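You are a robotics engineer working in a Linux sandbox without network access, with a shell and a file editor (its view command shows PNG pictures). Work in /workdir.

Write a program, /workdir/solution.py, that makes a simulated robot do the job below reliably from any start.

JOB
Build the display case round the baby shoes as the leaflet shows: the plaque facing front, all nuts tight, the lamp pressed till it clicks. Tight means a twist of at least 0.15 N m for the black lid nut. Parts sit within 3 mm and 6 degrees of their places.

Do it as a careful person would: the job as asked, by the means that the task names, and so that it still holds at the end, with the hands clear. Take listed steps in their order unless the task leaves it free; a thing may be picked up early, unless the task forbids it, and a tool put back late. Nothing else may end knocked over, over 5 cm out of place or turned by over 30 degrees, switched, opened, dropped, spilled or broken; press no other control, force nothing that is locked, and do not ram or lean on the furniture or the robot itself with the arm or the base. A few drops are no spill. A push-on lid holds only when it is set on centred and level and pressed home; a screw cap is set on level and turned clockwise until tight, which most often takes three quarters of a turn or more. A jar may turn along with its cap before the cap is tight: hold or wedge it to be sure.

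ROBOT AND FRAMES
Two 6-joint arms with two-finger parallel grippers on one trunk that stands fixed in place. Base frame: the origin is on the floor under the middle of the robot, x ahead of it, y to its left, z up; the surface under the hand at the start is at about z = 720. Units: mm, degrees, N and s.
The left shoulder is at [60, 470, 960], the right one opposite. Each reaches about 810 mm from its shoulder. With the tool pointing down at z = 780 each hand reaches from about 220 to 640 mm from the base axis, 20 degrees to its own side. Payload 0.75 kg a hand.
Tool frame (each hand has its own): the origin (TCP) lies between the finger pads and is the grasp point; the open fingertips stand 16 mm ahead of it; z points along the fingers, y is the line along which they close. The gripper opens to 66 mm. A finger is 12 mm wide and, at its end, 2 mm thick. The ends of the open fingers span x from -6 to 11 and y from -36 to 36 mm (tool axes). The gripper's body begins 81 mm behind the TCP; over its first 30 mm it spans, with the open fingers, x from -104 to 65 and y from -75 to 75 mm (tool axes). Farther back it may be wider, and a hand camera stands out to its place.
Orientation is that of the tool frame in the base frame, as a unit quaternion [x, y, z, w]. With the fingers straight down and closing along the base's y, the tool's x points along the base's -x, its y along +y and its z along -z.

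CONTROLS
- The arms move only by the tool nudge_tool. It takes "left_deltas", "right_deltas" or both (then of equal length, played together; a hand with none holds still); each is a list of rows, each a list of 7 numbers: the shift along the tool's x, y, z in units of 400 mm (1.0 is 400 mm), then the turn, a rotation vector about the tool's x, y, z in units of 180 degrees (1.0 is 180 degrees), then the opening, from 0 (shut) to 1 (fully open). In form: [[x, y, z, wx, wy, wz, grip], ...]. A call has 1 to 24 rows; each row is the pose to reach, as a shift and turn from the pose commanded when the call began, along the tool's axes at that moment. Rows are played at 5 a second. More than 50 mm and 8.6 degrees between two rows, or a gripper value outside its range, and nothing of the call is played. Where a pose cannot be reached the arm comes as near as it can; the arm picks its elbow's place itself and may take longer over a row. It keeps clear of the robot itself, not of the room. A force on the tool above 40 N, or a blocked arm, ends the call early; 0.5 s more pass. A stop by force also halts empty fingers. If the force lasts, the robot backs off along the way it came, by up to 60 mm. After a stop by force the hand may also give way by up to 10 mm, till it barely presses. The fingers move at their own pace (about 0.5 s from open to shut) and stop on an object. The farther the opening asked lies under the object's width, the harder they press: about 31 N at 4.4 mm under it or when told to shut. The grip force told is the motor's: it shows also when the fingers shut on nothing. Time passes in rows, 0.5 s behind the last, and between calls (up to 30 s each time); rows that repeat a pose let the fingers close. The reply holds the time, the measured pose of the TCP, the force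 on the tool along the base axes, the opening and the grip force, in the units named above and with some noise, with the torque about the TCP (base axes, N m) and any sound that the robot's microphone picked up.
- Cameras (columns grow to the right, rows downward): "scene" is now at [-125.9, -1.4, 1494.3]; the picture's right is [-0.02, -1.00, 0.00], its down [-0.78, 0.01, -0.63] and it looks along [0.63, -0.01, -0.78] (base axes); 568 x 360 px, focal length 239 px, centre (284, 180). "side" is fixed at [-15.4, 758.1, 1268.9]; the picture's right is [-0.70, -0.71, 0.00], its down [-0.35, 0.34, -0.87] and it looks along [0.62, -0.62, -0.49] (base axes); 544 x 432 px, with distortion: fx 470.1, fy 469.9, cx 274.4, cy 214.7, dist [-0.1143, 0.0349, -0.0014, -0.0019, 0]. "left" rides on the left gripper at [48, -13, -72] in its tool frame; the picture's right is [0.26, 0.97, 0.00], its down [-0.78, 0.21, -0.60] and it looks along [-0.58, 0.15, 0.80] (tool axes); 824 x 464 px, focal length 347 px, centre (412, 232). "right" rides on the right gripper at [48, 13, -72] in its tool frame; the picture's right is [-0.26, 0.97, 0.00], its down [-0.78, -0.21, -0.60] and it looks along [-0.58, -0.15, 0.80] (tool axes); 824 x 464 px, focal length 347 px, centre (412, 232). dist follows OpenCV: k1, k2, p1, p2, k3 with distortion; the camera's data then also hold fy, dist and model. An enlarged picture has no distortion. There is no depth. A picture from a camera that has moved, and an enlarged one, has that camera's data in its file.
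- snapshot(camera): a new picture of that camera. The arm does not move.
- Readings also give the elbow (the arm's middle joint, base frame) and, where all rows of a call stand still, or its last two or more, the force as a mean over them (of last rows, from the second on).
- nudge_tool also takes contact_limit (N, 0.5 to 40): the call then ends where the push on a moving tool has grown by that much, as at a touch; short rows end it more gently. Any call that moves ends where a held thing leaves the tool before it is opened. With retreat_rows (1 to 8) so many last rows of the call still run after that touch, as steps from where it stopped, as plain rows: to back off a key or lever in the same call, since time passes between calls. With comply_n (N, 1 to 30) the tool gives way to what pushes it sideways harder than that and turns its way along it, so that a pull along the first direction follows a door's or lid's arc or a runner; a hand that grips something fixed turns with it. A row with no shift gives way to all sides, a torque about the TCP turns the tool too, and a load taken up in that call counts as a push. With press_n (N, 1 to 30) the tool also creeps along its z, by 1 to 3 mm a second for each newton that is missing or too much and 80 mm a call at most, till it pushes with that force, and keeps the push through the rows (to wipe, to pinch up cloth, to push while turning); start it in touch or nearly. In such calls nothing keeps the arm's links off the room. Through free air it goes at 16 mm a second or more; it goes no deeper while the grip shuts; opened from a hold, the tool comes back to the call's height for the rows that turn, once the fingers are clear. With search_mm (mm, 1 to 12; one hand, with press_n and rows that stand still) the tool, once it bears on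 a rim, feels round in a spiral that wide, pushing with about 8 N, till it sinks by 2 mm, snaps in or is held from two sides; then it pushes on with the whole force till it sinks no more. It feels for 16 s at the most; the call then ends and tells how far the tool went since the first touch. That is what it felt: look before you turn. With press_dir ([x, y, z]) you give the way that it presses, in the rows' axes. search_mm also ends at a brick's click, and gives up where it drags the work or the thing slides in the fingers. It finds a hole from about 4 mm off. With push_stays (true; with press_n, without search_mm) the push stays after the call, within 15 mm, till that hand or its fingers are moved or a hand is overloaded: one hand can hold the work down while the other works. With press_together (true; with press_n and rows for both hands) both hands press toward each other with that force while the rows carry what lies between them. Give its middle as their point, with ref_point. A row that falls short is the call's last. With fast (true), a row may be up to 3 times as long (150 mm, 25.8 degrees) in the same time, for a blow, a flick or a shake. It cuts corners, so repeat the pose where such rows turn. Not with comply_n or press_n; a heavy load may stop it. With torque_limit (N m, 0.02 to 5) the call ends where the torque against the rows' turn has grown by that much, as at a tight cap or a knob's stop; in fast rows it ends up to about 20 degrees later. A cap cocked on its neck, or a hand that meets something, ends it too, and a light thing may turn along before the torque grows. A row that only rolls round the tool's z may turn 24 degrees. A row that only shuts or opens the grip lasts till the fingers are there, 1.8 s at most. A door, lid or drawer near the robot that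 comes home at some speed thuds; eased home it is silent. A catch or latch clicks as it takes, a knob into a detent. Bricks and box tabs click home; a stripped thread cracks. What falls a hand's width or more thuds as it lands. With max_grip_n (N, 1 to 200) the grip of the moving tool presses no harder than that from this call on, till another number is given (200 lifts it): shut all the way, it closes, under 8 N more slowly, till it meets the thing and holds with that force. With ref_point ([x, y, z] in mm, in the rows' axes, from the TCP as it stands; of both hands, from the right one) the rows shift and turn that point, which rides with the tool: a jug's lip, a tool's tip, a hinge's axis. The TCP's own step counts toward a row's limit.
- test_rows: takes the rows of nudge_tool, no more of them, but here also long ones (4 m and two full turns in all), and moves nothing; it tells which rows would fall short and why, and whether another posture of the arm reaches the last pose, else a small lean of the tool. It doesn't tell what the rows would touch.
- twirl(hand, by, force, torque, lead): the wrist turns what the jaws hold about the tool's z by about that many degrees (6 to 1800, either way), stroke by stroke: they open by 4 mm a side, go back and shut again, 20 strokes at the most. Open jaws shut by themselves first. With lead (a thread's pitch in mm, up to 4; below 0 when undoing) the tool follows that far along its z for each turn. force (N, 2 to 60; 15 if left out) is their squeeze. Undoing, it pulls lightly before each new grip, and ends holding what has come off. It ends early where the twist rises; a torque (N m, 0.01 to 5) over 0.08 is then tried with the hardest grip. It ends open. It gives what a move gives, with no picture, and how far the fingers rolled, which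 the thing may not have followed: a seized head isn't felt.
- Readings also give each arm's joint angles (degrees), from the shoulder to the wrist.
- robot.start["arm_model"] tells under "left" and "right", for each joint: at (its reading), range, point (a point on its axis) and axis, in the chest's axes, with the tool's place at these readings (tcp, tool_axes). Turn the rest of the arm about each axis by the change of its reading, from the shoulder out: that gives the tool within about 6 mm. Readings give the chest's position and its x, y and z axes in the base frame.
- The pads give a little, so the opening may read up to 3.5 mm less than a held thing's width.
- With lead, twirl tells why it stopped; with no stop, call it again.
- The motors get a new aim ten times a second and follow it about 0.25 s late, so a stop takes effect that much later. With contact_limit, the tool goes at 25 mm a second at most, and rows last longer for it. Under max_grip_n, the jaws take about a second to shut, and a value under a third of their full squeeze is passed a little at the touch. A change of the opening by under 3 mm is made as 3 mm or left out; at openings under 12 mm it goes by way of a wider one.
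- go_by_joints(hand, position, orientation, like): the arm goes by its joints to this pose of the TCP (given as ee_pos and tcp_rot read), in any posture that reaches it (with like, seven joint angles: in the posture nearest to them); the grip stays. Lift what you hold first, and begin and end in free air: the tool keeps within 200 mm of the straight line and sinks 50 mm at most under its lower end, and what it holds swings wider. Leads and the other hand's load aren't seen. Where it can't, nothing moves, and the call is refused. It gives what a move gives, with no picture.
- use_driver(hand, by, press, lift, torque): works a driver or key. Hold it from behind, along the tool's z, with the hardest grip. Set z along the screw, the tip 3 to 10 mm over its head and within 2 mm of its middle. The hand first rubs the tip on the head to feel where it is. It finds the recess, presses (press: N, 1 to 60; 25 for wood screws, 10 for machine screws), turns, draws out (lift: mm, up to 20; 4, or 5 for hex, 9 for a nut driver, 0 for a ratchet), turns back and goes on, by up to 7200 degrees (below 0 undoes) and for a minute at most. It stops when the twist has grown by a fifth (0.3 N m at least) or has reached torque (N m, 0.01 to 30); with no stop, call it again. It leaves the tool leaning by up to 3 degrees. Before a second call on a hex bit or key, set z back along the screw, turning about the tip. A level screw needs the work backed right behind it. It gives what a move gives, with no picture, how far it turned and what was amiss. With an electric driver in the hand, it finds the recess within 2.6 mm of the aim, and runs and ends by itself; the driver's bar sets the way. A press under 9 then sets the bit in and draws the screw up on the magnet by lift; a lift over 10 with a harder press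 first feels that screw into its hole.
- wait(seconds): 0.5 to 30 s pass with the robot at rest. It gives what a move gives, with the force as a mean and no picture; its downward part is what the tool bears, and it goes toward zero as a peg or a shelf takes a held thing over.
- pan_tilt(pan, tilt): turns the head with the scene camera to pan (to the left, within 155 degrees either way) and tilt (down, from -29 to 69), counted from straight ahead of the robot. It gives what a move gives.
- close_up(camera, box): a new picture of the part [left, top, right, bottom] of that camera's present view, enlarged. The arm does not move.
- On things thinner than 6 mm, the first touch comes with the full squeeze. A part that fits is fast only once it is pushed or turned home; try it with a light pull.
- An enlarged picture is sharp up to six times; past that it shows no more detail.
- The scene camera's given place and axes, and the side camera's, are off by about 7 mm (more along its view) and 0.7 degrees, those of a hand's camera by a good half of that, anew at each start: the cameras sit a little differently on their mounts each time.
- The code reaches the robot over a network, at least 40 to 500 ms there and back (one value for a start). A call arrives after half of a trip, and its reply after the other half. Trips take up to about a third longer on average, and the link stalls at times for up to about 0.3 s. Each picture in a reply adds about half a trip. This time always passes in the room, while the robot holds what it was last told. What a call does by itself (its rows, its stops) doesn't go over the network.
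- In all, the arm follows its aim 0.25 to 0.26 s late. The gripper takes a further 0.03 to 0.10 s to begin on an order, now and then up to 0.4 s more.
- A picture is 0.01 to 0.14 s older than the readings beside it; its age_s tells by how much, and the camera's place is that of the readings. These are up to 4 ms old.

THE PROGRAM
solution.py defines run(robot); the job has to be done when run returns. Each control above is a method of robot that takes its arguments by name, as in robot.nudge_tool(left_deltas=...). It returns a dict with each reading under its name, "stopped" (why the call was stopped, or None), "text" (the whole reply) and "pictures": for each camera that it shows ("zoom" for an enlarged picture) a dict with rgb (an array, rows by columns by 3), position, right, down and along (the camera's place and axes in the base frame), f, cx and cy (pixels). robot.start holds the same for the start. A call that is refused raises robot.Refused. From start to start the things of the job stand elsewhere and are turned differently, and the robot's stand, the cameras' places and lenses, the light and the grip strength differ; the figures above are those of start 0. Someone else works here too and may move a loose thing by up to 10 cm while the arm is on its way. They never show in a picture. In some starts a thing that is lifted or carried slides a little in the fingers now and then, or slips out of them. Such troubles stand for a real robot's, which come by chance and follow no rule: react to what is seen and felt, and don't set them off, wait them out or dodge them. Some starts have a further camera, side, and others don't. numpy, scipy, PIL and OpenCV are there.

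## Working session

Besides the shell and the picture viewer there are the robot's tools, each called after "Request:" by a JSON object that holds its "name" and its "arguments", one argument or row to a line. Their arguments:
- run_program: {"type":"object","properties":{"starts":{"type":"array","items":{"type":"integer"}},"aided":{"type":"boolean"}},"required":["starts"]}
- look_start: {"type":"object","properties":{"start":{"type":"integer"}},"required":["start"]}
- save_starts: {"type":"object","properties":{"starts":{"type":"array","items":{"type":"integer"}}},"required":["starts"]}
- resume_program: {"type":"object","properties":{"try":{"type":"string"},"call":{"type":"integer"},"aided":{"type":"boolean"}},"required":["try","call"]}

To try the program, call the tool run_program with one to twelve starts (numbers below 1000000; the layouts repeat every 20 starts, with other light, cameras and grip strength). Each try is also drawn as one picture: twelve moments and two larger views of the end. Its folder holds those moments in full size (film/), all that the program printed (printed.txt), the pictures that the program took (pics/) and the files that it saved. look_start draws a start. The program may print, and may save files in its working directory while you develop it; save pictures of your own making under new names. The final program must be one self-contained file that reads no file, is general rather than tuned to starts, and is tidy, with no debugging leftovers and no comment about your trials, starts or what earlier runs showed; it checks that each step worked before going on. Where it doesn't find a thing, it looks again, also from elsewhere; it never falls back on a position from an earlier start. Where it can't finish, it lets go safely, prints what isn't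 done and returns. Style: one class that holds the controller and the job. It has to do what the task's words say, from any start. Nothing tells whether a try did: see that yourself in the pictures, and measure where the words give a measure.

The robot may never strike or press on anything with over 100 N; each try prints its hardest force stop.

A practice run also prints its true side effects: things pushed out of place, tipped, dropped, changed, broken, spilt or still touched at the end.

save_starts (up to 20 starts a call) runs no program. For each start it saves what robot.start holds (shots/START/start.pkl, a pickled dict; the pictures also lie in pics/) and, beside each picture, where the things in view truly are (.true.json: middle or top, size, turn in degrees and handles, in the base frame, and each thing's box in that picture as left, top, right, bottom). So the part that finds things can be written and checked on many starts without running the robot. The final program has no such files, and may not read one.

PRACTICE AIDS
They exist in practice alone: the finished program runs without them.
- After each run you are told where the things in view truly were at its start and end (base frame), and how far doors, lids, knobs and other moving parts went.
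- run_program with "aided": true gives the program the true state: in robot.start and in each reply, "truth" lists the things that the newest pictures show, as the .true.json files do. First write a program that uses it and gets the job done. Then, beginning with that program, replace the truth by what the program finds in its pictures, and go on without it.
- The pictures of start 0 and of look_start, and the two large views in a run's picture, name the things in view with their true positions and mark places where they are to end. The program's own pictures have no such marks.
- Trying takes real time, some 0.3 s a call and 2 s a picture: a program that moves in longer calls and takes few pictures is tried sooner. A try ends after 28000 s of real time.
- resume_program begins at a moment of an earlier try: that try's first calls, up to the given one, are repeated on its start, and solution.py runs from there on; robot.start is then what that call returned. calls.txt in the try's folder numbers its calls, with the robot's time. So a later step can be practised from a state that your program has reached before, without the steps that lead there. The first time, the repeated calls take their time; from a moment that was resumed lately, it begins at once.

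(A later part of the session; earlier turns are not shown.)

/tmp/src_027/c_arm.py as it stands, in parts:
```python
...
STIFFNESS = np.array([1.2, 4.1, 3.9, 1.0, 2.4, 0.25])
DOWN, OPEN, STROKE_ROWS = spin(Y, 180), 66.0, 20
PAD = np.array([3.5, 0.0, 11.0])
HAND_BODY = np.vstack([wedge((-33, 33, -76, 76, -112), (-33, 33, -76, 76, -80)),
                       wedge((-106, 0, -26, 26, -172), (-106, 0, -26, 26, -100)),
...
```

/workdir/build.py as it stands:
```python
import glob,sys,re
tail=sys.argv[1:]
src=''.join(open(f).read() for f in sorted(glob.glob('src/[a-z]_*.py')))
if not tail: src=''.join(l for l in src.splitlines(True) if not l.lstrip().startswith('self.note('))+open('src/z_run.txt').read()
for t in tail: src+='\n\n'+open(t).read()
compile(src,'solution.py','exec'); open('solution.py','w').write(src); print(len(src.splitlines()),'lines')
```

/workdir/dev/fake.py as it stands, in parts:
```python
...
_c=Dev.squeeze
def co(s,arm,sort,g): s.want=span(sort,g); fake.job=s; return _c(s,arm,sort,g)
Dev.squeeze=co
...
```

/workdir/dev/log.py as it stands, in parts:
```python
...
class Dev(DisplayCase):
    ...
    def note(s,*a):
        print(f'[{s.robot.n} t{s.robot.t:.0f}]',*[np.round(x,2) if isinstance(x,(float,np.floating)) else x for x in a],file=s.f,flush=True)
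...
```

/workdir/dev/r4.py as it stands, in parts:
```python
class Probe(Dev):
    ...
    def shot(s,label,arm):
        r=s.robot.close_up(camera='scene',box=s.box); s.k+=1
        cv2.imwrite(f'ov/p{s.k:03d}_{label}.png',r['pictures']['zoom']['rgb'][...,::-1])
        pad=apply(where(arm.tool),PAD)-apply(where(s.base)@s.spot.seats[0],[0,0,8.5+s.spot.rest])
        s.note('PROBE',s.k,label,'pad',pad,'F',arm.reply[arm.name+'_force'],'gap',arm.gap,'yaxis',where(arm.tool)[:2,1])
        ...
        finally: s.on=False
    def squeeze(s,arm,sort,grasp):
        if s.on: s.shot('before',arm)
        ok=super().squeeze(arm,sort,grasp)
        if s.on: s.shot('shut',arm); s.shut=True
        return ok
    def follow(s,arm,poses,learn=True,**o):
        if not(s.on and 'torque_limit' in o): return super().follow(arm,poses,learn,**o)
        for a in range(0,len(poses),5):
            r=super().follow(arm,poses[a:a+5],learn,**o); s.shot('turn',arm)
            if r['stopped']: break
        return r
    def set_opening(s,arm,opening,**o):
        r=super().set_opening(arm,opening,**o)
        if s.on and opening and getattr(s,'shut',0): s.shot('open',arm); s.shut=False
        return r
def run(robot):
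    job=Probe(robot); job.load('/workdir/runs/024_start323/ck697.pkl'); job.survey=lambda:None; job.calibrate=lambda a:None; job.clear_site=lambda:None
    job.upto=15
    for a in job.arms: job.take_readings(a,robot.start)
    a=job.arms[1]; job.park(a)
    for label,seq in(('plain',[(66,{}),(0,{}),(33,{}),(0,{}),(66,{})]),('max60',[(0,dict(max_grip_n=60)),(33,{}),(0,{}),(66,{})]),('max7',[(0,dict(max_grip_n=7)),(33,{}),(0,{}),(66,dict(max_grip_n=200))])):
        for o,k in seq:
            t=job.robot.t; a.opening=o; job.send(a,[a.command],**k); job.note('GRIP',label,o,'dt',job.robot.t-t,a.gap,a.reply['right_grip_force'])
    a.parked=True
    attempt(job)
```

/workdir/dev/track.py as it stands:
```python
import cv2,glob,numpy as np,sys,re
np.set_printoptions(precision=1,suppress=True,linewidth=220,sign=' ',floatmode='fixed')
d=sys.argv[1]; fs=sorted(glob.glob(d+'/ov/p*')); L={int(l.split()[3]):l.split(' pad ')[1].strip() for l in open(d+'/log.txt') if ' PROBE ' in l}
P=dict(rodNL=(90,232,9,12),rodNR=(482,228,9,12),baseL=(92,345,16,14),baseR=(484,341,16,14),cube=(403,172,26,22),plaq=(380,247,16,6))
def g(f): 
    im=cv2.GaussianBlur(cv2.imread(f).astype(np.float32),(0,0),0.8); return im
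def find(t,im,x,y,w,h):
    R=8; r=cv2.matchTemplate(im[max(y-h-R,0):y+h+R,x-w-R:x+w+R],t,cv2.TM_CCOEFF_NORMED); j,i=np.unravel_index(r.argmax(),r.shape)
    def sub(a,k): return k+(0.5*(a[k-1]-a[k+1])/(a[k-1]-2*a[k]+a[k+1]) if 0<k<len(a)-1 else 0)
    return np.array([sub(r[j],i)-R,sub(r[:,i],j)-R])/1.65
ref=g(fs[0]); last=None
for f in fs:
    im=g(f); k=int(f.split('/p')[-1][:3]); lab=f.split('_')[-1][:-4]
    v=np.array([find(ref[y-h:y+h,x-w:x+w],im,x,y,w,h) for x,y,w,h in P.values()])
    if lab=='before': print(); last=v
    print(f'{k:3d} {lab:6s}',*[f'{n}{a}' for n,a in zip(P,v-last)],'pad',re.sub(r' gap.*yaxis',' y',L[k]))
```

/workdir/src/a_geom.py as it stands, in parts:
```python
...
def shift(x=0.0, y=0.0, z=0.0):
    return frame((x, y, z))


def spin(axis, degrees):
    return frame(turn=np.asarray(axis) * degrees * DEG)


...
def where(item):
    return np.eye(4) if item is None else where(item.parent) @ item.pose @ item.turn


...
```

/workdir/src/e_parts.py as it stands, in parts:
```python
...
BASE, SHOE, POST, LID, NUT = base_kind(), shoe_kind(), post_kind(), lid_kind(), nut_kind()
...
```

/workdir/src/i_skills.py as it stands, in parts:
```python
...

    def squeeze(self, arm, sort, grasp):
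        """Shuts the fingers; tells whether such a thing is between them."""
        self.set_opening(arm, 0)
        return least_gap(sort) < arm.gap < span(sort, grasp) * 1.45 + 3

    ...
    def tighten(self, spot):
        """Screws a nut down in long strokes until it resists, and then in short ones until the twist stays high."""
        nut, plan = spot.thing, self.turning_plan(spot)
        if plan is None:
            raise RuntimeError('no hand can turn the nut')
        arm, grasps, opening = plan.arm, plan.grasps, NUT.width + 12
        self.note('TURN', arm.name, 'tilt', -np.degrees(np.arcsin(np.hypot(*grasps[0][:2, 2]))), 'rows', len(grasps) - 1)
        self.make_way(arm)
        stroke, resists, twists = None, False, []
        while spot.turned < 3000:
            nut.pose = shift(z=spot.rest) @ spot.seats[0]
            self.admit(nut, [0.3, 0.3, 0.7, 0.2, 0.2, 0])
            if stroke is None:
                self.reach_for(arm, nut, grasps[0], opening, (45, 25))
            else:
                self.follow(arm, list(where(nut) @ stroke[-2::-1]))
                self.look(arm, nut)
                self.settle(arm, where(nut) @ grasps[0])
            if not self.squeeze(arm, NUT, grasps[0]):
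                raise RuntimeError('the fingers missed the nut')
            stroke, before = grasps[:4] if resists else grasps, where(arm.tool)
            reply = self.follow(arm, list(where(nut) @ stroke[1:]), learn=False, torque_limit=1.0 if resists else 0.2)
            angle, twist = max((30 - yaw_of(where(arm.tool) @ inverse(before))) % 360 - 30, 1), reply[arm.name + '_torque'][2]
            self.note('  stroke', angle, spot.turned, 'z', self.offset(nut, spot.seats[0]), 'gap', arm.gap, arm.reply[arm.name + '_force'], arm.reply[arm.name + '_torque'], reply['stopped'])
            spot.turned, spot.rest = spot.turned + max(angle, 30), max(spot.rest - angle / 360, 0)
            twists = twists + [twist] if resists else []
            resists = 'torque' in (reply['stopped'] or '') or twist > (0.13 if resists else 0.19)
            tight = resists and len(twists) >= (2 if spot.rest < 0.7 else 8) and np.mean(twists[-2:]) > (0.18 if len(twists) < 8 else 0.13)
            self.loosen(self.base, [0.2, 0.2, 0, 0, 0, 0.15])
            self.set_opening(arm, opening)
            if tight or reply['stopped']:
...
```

```bash
cd /workdir && python3 - <<'E'
def sub(f,a,b):
    s=open(f).read(); assert s.count(a)==1,(f,a,s.count(a)); open(f,'w').write(s.replace(a,b))
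I='src/i_skills.py'
sub(I,'''    def squeeze(self, arm, sort, grasp):
        """Shuts the fingers; tells whether such a thing is between them."""
        self.set_opening(arm, 0)
''','''    def squeeze(self, arm, sort, grasp, force=FULL_GRIP):
        """Shuts the fingers; tells whether such a thing is between them."""
        self.set_opening(arm, 0, max_grip_n=force)
''')
sub(I,'''        """Screws a nut down in long strokes until it resists, and then in short ones until the twist stays high."""
''','''        """Screws a nut down in long strokes until it resists, and then in short ones until the twist stays high.

        The fingers shut gently, since a jolt may tip the plaque, and they hold the nut down until its thread has caught.
        """
''')
sub(I,'''            if not self.squeeze(arm, NUT, grasps[0]):
''','''            if not self.squeeze(arm, NUT, grasps[0], GENTLE_GRIP):
''')
sub(I,'''            reply = self.follow(arm, list(where(nut) @ stroke[1:]), learn=False, torque_limit=1.0 if resists else 0.2)
''','''            held_down = shift(z=min(before[2, 3] - (where(nut) @ stroke[0])[2, 3], 0) - 4) if spot.turned < 200 else shift()
            reply = self.follow(arm, list(held_down @ where(nut) @ stroke[1:]), learn=False, max_grip_n=FULL_GRIP,
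                                torque_limit=1.0 if resists else 0.2)
''')
sub('src/c_arm.py','DOWN, OPEN, STROKE_ROWS = spin(Y, 180), 66.0, 20\n','DOWN, OPEN, STROKE_ROWS = spin(Y, 180), 66.0, 20\nGENTLE_GRIP, FULL_GRIP = 12, 200\n')
E
sed -i 's/def co(s,arm,sort,g): s.want=span(sort,g); fake.job=s; return _c(s,arm,sort,g)/def co(s,arm,sort,g,*a): s.want=span(sort,g); fake.job=s; return _c(s,arm,sort,g,*a)/' dev/fake.py
python3 - <<'E'
s=open('/workdir/dev/r4.py').read()
s=s.replace('''    def squeeze(s,arm,sort,grasp):
        if s.on: s.shot('before',arm)
        ok=super().squeeze(arm,sort,grasp)
''','''    m=0
    def squeeze(s,arm,sort,grasp,force=200):
        if s.on:
            s.m+=1
            if s.m>2:
                goal=where(s.spot.thing)@grasp@shift(y=3*(-1)**s.m); s.follow(arm,[goal]); s.follow(arm,[goal])
            if s.m>6: force=200
            s.shot('before',arm); s.note('FORCE',force)
        ok=super().squeeze(arm,sort,grasp,force)
''')
s=s.replace('''        for a in range(0,len(poses),5):
            r=super().follow(arm,poses[a:a+5],learn,**o); s.shot('turn',arm)
            if r['stopped']: break
''','''        r=super().follow(arm,poses,learn,**o); s.shot('turn',arm)
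''').replace('upto=15','upto=14')
a=s.index("    for label,seq in"); b=s.index("        for o,k in seq")
s=s[:a]+"    for label,seq in[(n,[(66,{}),(0,dict(max_grip_n=n)),(33,{}),(0,{}),(66,dict(max_grip_n=200))]) for n in(8,12,18)]:\n"+s[b:]
open('/workdir/dev/r4.py','w').write(s)
E
python3 build.py dev/log.py dev/r1.py && python3 dev/fake.py -50 -100 2 && python3 build.py dev/log.py dev/r4.py
```

```text
2133 lines
[1029 t1215]   press 20 [-24.4  -4.4  37.3   1.5  -4.7   0.3] [0, 0, 0] clicks 6
[1034 t1229] END cpu 46.6
The display case is built.
2165 lines
```

Request:
{"name": "resume_program", "arguments": {
  "try": "024_start323",
  "call": 697
}}

```text
start 323: the program ran to its end; ended at 1144 s after 191 calls; force stops 0; side effects: none; picture: runs/030_start323/film.png
truly, at the start (base frame, mm): baby shoe middle [437.0, -237.0, 754.0], turned 88.0 degrees; baby shoe middle [375.0, -235.0, 754.0], turned -90.0 degrees; cedar cube middle [510.0, -446.0, 732.0], turned 17.0 degrees; brass plaque middle [448.0, -365.0, 746.0], turned -90.0 degrees; grooved corner post middle [595.0, 90.0, 771.0], turned -90.0 degrees; grooved corner post middle [595.0, 30.0, 771.0], turned -90.0 degrees; grooved corner post middle [595.0, -30.0, 771.0], turned -90.0 degrees; grooved corner post middle [595.0, -90.0, 771.0], turned -90.0 degrees; green back panel middle [618.0, -270.0, 768.0], turned -90.0 degrees; long clear pane middle [583.0, -270.0, 768.0], turned -90.0 degrees; short clear pane middle [548.0, -270.0, 768.0], turned -90.0 degrees; short clear pane middle [513.0, -270.0, 768.0], turned -90.0 degrees; clear case lid middle [528.0, 280.0, 751.0], turned -90.0 degrees; black lid nut middle [378.0, 392.0, 736.0], turned -90.0 degrees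; black lid nut middle [378.0, 339.0, 736.0], turned -90.0 degrees; black lid nut middle [378.0, 286.0, 736.0], turned -90.0 degrees
truly, at the end (base frame, mm): baby shoe middle [480.0, 22.0, 772.0], turned -91.0 degrees; baby shoe middle [416.0, 24.0, 772.0], turned -90.0 degrees; cedar cube middle [474.0, -76.0, 756.0], turned -1.0 degrees; brass plaque middle [409.0, -75.0, 761.0], turned -91.0 degrees; grooved corner post middle [519.0, 100.0, 788.0], turned 179.0 degrees; grooved corner post middle [376.0, -109.0, 788.0], turned 179.0 degrees; grooved corner post middle [379.0, 102.0, 788.0], turned 1.0 degrees; grooved corner post middle [516.0, -110.0, 788.0], turned -1.0 degrees; green back panel middle [517.0, -6.0, 790.0], turned -91.0 degrees; long clear pane middle [378.0, -3.0, 790.0], turned -91.0 degrees; short clear pane middle [445.0, -109.0, 790.0], turned 179.0 degrees; short clear pane middle [448.0, 101.0, 790.0], turned -1.0 degrees; clear case lid middle [447.0, -5.0, 837.0], turned 89.0 degrees; black lid nut middle [378.0, 392.0, 736.0], turned -90.0 degrees; black lid nut middle [378.0, 339.0, 736.0], turned -90.0 degrees; black lid nut middle [378.0, 286.0, 736.0], turned -90.0 degrees
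Not done: nut, nut, nut, lamp.
```

```bash
cd /workdir; grep -E "GRIP" runs/030_start323/log.txt; python3 dev/track.py runs/030_start323 | sed -E 's/rodNL\[[^]]*\] rodNR\[[^]]*\] //' | cut -c1-170; grep -E "stroke|SETB" runs/030_start323/log.txt | cut -c1-190
```

```text
[698 t846] GRIP 8 66 dt 846.2 65.9 0.1
[699 t851] GRIP 8 0 dt 4.8 0.0 22.4
[700 t852] GRIP 8 33 dt 1.1 33.0 0.0
[701 t855] GRIP 8 0 dt 2.5 0.0 22.3
[702 t856] GRIP 8 66 dt 1.3 65.9 0.1
[703 t857] GRIP 12 66 dt 1.0 65.9 0.2
[704 t861] GRIP 12 0 dt 3.7 0.0 18.6
[705 t862] GRIP 12 33 dt 1.1 33.0 0.1
[706 t864] GRIP 12 0 dt 2.3 0.0 16.7
[707 t865] GRIP 12 66 dt 1.4 65.9 0.0
[708 t866] GRIP 18 66 dt 0.9 65.9 0.0
[709 t869] GRIP 18 0 dt 2.9 0.0 0.0
[710 t871] GRIP 18 33 dt 1.5 33.0 0.1
[711 t872] GRIP 18 0 dt 1.8 0.0 22.0
[712 t874] GRIP 18 66 dt 1.3 65.9 0.1

  1 before baseL[ 0.0  0.0] baseR[ 0.0  0.0] cube[ 0.0  0.0] plaq[ 0.0  0.0] pad [ 0.3 -0.1 -0.4] F [-1.4, -0.3, -2.5] y [-0.9 -0.4]
  2 shut   baseL[ 0.1 -0.0] baseR[ 0.1 -0.0] cube[ 0.0 -0.1] plaq[-0.0 -0.2] pad [-0.1 -0.1  0.5] F [-1.3, -0.1, 0.7] y [-0.9 -0.4]
  3 turn   baseL[ 0.1 -0.0] baseR[ 0.1  0.1] cube[-0.1  0.1] plaq[-0.1 -0.2] pad [ 2.1 -1.9 -0.6] F [-10.0, -9.8, 1.1] y [0.6 0.8]
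  4 open   baseL[ 0.1 -0.0] baseR[ 0.2  0.1] cube[-0.1  0.1] plaq[-0.0 -0.2] pad [ 2.2 -1.2 -1.6] F [-9.1, -8.9, -0.4] y [0.6 0.8]

  5 before baseL[ 0.0  0.0] baseR[ 0.0  0.0] cube[ 0.0  0.0] plaq[ 0.0  0.0] pad [ 1.2 -0.3  0.8] F [-9.8, -8.2, -0.3] y [-0.9 -0.4]
  6 shut   baseL[ 0.0 -0.0] baseR[ 0.0 -0.2] cube[-0.0 -0.1] plaq[ 0.1 -0.1] pad [ 0.3 -0.8  0.8] F [-9.0, -7.7, 1.5] y [-0.9 -0.4]
  7 turn   baseL[ 0.1 -0.0] baseR[ 0.1 -0.0] cube[-0.1  0.1] plaq[ 0.1 -0.2] pad [ 0.6 -0.3  0.5] F [-9.0, -7.9, 1.3] y [0.6 0.8]
  8 open   baseL[ 0.1 -0.0] baseR[ 0.1  0.0] cube[-0.1  0.2] plaq[ 0.1 -0.2] pad [-0.5  0.1 -0.1] F [-5.6, -5.3, 0.8] y [0.6 0.8]

  9 before baseL[ 0.0  0.0] baseR[ 0.0  0.0] cube[ 0.0  0.0] plaq[ 0.0  0.0] pad [3.  1.4 1.3] F [-10.2, -7.8, -0.4] y [-0.9 -0.4]
 10 shut   baseL[ 0.2  0.1] baseR[ 0.2 -0.9] cube[-0.1 -0.4] plaq[-0.1 -0.5] pad [0.7 0.4 1. ] F [-3.5, -3.0, 5.4] y [-0.9 -0.4]
 11 turn   baseL[ 0.3  0.1] baseR[ 0.3 -0.5] cube[-0.1 -0.2] plaq[ 0.0 -0.4] pad [ 2.3 -1.2  0.4] F [-8.8, -7.9, 0.0] y [0.6 0.8]
 12 open   baseL[ 0.3  0.1] baseR[ 0.3 -0.6] cube[-0.1 -0.2] plaq[-0.0 -0.5] pad [0.4 0.3 0.5] F [-5.3, -5.3, -0.2] y [0.6 0.8]

 13 before baseL[ 0.0  0.0] baseR[ 0.0  0.0] cube[ 0.0  0.0] plaq[ 0.0  0.0] pad [-3.  -1.6 -0.9] F [8.3, 6.4, -0.7] y [-0.9 -0.4]
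 14 shut   baseL[ 0.0  0.0] baseR[ 0.1  1.4] cube[ 0.7  0.8] plaq[ 0.5  1.1] pad [-1.9 -1.1 -0.2] F [4.0, 2.5, 0.0] y [-0.9 -0.4]
 15 turn   baseL[ 0.0 -0.1] baseR[ 0.1  1.5] cube[ 0.6  1.0] plaq[ 0.5  0.8] pad [ 0.2 -2.3 -0.8] F [-8.7, -10.9, -0.2] y [0.6 0.8]
 16 open   baseL[ 0.0 -0.1] baseR[ 0.2  1.5] cube[ 0.6  1.1] plaq[ 0.4  0.9] pad [-0.7  2.2 -1.6] F [-0.9, -1.4, -1.0] y [0.6 0.8]

 17 before baseL[ 0.0  0.0] baseR[ 0.0  0.0] cube[ 0.0  0.0] plaq[ 0.0  0.0] pad [2.  1.6 1.4] F [-9.4, -7.4, -0.5] y [-0.9 -0.4]
 18 shut   baseL[ 0.1 -0.2] baseR[ 0.1 -0.5] cube[-0.1 -0.2] plaq[-0.3 -0.6] pad [0.2 0.3 0.3] F [2.6, 3.0, 7.9] y [-0.9 -0.4]
 19 turn   baseL[ 0.1 -0.0] baseR[ 0.3 -0.2] cube[-0.1  0.1] plaq[-0.0 -0.5] pad [ 1.4 -2.  -0.4] F [-8.5, -8.5, -0.8] y [0.6 0.8]
 20 open   baseL[ 0.1 -0.1] baseR[ 0.3 -0.2] cube[-0.1  0.1] plaq[-0.1 -0.5] pad [-0.5  1.   0.2] F [-7.8, -7.0, -0.2] y [0.6 0.8]

 21 before baseL[ 0.0  0.0] baseR[ 0.0  0.0] cube[ 0.0  0.0] plaq[ 0.0  0.0] pad [-2.6  0.1  5.2] F [-1.8, -2.5, -1.7] y [-0.9 -0.4]
 22 shut   baseL[-0.0  0.1] baseR[ 0.0  0.5] cube[ 0.2  0.3] plaq[ 0.3  0.4] pad [-1.4  0.9  6.1] F [-6.6, -5.3, -0.4] y [-0.9 -0.4]
 23 turn   baseL[-0.0 -0.1] baseR[-0.0  0.5] cube[ 0.1  0.5] plaq[ 0.4  0.2] pad [ 2.1 -2.6  5.5] F [-9.4, -10.3, 5.3] y [0.6 0.8]
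 24 open   baseL[ 0.0 -0.0] baseR[ 0.1  0.6] cube[ 0.2  0.5] plaq[ 0.3  0.3] pad [-0.1  2.2  2.1] F [-2.0, -2.5, 1.7] y [0.6 0.8]

 25 before baseL[ 0.0  0.0] baseR[ 0.0  0.0] cube[ 0.0  0.0] plaq[ 0.0  0.0] pad [ 1.8  1.4 -0.6] F [11.3, 8.8, -0.8] y [-0.9 -0.4]
 26 shut   baseL[ 0.7 -0.2] baseR[ 0.7 -1.2] cube[ 0.1 -1.3] plaq[ 0.9 -1.0] pad [ 0.9  0.7 -0.5] F [9.9, 8.1, -0.5] y [-0.9 -0.4]
 27 turn   baseL[ 0.7 -0.4] baseR[ 0.8 -0.1] cube[ 0.7 -0.4] plaq[ 1.1 -0.5] pad [ 2.  -2.9 -0.9] F [-8.4, -9.4, -0.3] y [0.6 0.8]
 28 open   baseL[ 0.8 -0.5] baseR[ 0.8 -0.1] cube[ 0.7 -0.4] plaq[ 1.0 -0.4] pad [ 0.7  1.7 -0.9] F [5.1, 4.4, 1.0] y [0.6 0.8]

 29 before baseL[ 0.0  0.0] baseR[ 0.0  0.0] cube[ 0.0  0.0] plaq[ 0.0  0.0] pad [-3.6 -1.5  0.1] F [11.4, 8.5, -0.8] y [-0.9 -0.4]
 30 shut   baseL[ 0.0  0.0] baseR[ 0.2  1.7] cube[ 1.0  1.2] plaq[ 0.6  4.8] pad [-2.4 -1.5  0.5] F [6.3, 3.9, -0.2] y [-0.9 -0.4]
 31 turn   baseL[-0.1 -0.0] baseR[ 0.2  1.6] cube[ 0.8  1.4] plaq[ 0.6  4.8] pad [-0.6 -3.6 -0.2] F [-13.8, -12.3, 1.7] y [0.6 0.8]
 32 open   baseL[ 0.0  0.0] baseR[ 0.3  1.8] cube[ 0.9  1.4] plaq[ 0.7  4.8] pad [-0.5  1.5  0.9] F [-8.8, -9.7, 0.2] y [0.6 0.8]

 33 before baseL[ 0.0  0.0] baseR[ 0.0  0.0] cube[ 0.0  0.0] plaq[ 0.0  0.0] pad [3.8 1.7 0.8] F [-2.1, -2.1, 1.5] y [-0.9 -0.4]
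 34 shut   baseL[ 1.2 -0.1] baseR[ 1.0 -1.9] cube[-0.1 -1.5] plaq[ 0.5 -5.1] pad [2.  0.4 0.5] F [-11.7, -8.9, 0.0] y [-0.9 -0.4]
 35 turn   baseL[ 1.4  0.1] baseR[ 1.3 -1.3] cube[ 0.4 -0.9] plaq[ 0.9 -4.7] pad [ 1.9 -3.2  0.1] F [-7.4, -9.5, 0.0] y [0.6 0.8]
 36 open   baseL[ 1.4  0.1] baseR[ 1.3 -1.3] cube[ 0.4 -0.8] plaq[ 0.8 -4.6] pad [-1.6  2.   0.9] F [-5.8, -7.1, 1.2] y [0.6 0.8]

 37 before baseL[ 0.0  0.0] baseR[ 0.0  0.0] cube[ 0.0  0.0] plaq[ 0.0  0.0] pad [-3.5 -2.   1.4] F [0.2, 1.6, -2.0] y [-0.9 -0.4]
 38 shut   baseL[ 0.1 -0.2] baseR[ 0.0  2.0] cube[ 1.0  1.0] plaq[ 0.5  3.8] pad [-1.8 -1.7  2.2] F [7.4, 5.1, -0.1] y [-0.9 -0.4]
 39 turn   baseL[ 0.1 -0.2] baseR[ 0.1  2.0] cube[ 0.8  1.2] plaq[ 0.7  3.1] pad [ 0.3 -3.6  1.5] F [0.7, 1.2, 3.2] y [0.2 1. ]
 40 open   baseL[ 0.1 -0.2] baseR[ 0.2  2.0] cube[ 0.8  1.2] plaq[ 0.8  3.1] pad [ 0.8 -3.4  1.8] F [3.8, 2.9, 0.7] y [0.2 1. ]

 41 before baseL[ 0.0  0.0] baseR[ 0.0  0.0] cube[ 0.0  0.0] plaq[ 0.0  0.0] pad [ 1.7 -0.1  0.1] F [-2.4, -0.6, -1.9] y [-0.9 -0.4]
 42 shut   baseL[ 0.6  0.0] baseR[ 0.6 -1.5] cube[-0.2 -1.0] plaq[ 0.6 -3.1] pad [ 1.4 -0.3  0.2] F [2.0, 1.8, -0.1] y [-0.9 -0.4]
 43 turn   baseL[ 0.6 -0.0] baseR[ 0.7 -1.3] cube[-0.0 -1.1] plaq[ 0.5 -3.1] pad [ 1.2  2.2 -0.1] F [12.9, 7.0, -0.6] y [-1. -0.]
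 44 open   baseL[ 0.6 -0.0] baseR[ 0.7 -1.3] cube[-0.0 -1.1] plaq[ 0.5 -3.1] pad [ 0.8  2.  -0.1] F [9.4, 5.6, -1.1] y [-1.  0.]

 45 before baseL[ 0.0  0.0] baseR[ 0.0  0.0] cube[ 0.0  0.0] plaq[ 0.0  0.0] pad [-2.7 -1.2 -0.6] F [10.9, 8.6, -0.8] y [-0.9 -0.4]
 46 shut   baseL[ 0.1 -0.0] baseR[ 0.0  1.5] cube[ 1.1  1.2] plaq[ 0.2  3.5] pad [-2.1 -1.1 -0.3] F [12.3, 8.1, 0.4] y [-0.9 -0.4]
 47 turn   baseL[ 0.1 -0.0] baseR[ 0.1  1.6] cube[ 1.1  1.1] plaq[ 0.2  3.5] pad [-1.4  0.2 -0.1] F [11.8, 7.5, 0.0] y [-1. -0.]
 48 open   baseL[ 0.1 -0.1] baseR[ 0.1  1.6] cube[ 1.1  1.1] plaq[ 0.2  3.5] pad [-3.2 -0.9 -0. ] F [2.4, 1.6, -2.3] y [-1. -0.]
[751 t952]   stroke 150.09 0.0 z [ 0.2 -0.3  3.6  0.1  0.  -0. ] gap 21.0 [-10.0, -9.8, 1.1] [0.18, -0.09, 0.1] None
[761 t969]   stroke 149.72 150.09 z [-0.1  0.   3.6 -0.  -0.   0. ] gap 20.6 [-9.0, -7.9, 1.3] [0.09, -0.1, 0.09] None
[772 t986]   stroke 150.19 299.81 z [ 0.1 -0.1  3.  -0.   0.   0. ] gap 20.2 [-8.8, -7.9, 0.0] [0.12, -0.07, 0.07] None
[783 t1002]   stroke 149.87 450.01 z [ 0.  -0.1  2.5 -0.1  0.   0. ] gap 20.3 [-8.7, -10.9, -0.2] [0.3, -0.04, 0.12] None
[795 t1019]   stroke 149.96 599.87 z [-0.1 -0.1  2.1 -0.1  0.   0. ] gap 20.3 [-8.5, -8.5, -0.8] [0.16, -0.14, 0.1] None
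[806 t1036]   stroke 150.73 749.83 z [-0.  -0.1  1.7 -0.1 -0.  -0. ] gap 20.6 [-9.4, -10.3, 5.3] [-0.03, 0.14, 0.14] None
[817 t1052]   stroke 150.56 900.55 z [ 0.  -0.1  1.3 -0.1 -0.   0. ] gap 21.0 [-8.4, -9.4, -0.3] [0.25, -0.06, 0.12] None
[828 t1069]   stroke 150.21 1051.11 z [-0.1 -0.1  0.8 -0.1  0.   0. ] gap 20.3 [-13.8, -12.3, 1.7] [0.16, -0.21, 0.11] None
[840 t1088]   stroke 150.89 1201.32 z [-0.3 -0.1  0.5 -0.1  0.  -0. ] gap 20.2 [-7.4, -9.5, 0.0] [0.08, 0.11, 0.12] None
[851 t1105]   stroke 125.46 1352.21 z [-0.  -0.1  0.  -0.  -0.   0. ] gap 20.2 [0.7, 1.2, 3.2] [-0.02, 0.0, -0.25] stopped in row 18 (right hand): the torque grew by the amount asked; the co
[870 t1124]   stroke 21.5 1477.67 z [-0.1 -0.1 -0.   0.   0.   0. ] gap 20.3 [12.9, 7.0, -0.6] [-0.01, 0.12, 0.45] None
[881 t1134]   stroke 21.39 1507.67 z [-0.1 -0.   0.   0.  -0.  -0. ] gap 20.3 [11.8, 7.5, 0.0] [0.02, 0.0, 0.4] None
```

```bash
cd /workdir && ls && cat dev/r1.py && wc -l src/*.py && python3 build.py dev/log.py dev/r1.py && timeout 500 python3 dev/fake.py 0 0 5
```

```text
E.pkl
build.py
dev
dev.py
exp_common.py
kin.py
lib.py
m0.py
mont.py
old
pics
runs
shots
solution.py
src
src_old1
src_old2
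src_old3
src_old4
start0
t1.py
t10.py
t11.py
t12.py
t13.py
t14.py
t15.py
t16.py
t17.py
t18.py
t19.py
t2.py
t3.py
t4.py
t5.py
t6.py
t7.py
t8.py
t9.py
v1.py
v2.py
v3.py
v4.py
x.py
x2.py
DROPS={
 284:[('plaque',1,25,None,10,(-20,140)),('lid',1,0,None,-12,(4,-3))],
 286:[('shoe',2,20,X,30,(0,0)),('short pane',1,0,None,-14,(0,0))],
 288:[('green panel',1,0,None,-14,(0,8)),('short pane',2,0,None,-20,(0,-14))],
 290:[('plaque',1,-25,None,10,(-10,100)),('long pane',1,0,None,-14,(0,0))],
 291:[('post',2,8,Z,0,(30,-50))],
 296:[('plaque',1,-25,None,10,(-30,80))],
}
def run(robot):
    Dev.drops=DROPS.get(int(os.getcwd().split('start')[-1]) if 'start' in os.getcwd() else 0,())
    attempt(Dev(robot))
   140 src/a_geom.py
   210 src/b_edges.py
    78 src/c_arm.py
   113 src/d_views.py
   197 src/e_parts.py
   385 src/f_filter.py
   171 src/g_motion.py
   220 src/h_plan.py
   500 src/i_skills.py
  2014 total
2133 lines
[1090 t1277]    CALL nudge_tool {} stopped None heard: snap
[1090 t1277]   press 14 [-10.3  -3.4  26.1   1.2  -2.8   0.1] [0, 0, 0] clicks 4
[1091 t1278]    CALL nudge_tool {} stopped None heard: snap
[1091 t1278]   press 20 [-14.6  -4.9  36.    1.7  -4.    0.1] [0, 0, 0] clicks 5
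[1096 t1292] END cpu 28.72
The display case is built.
```

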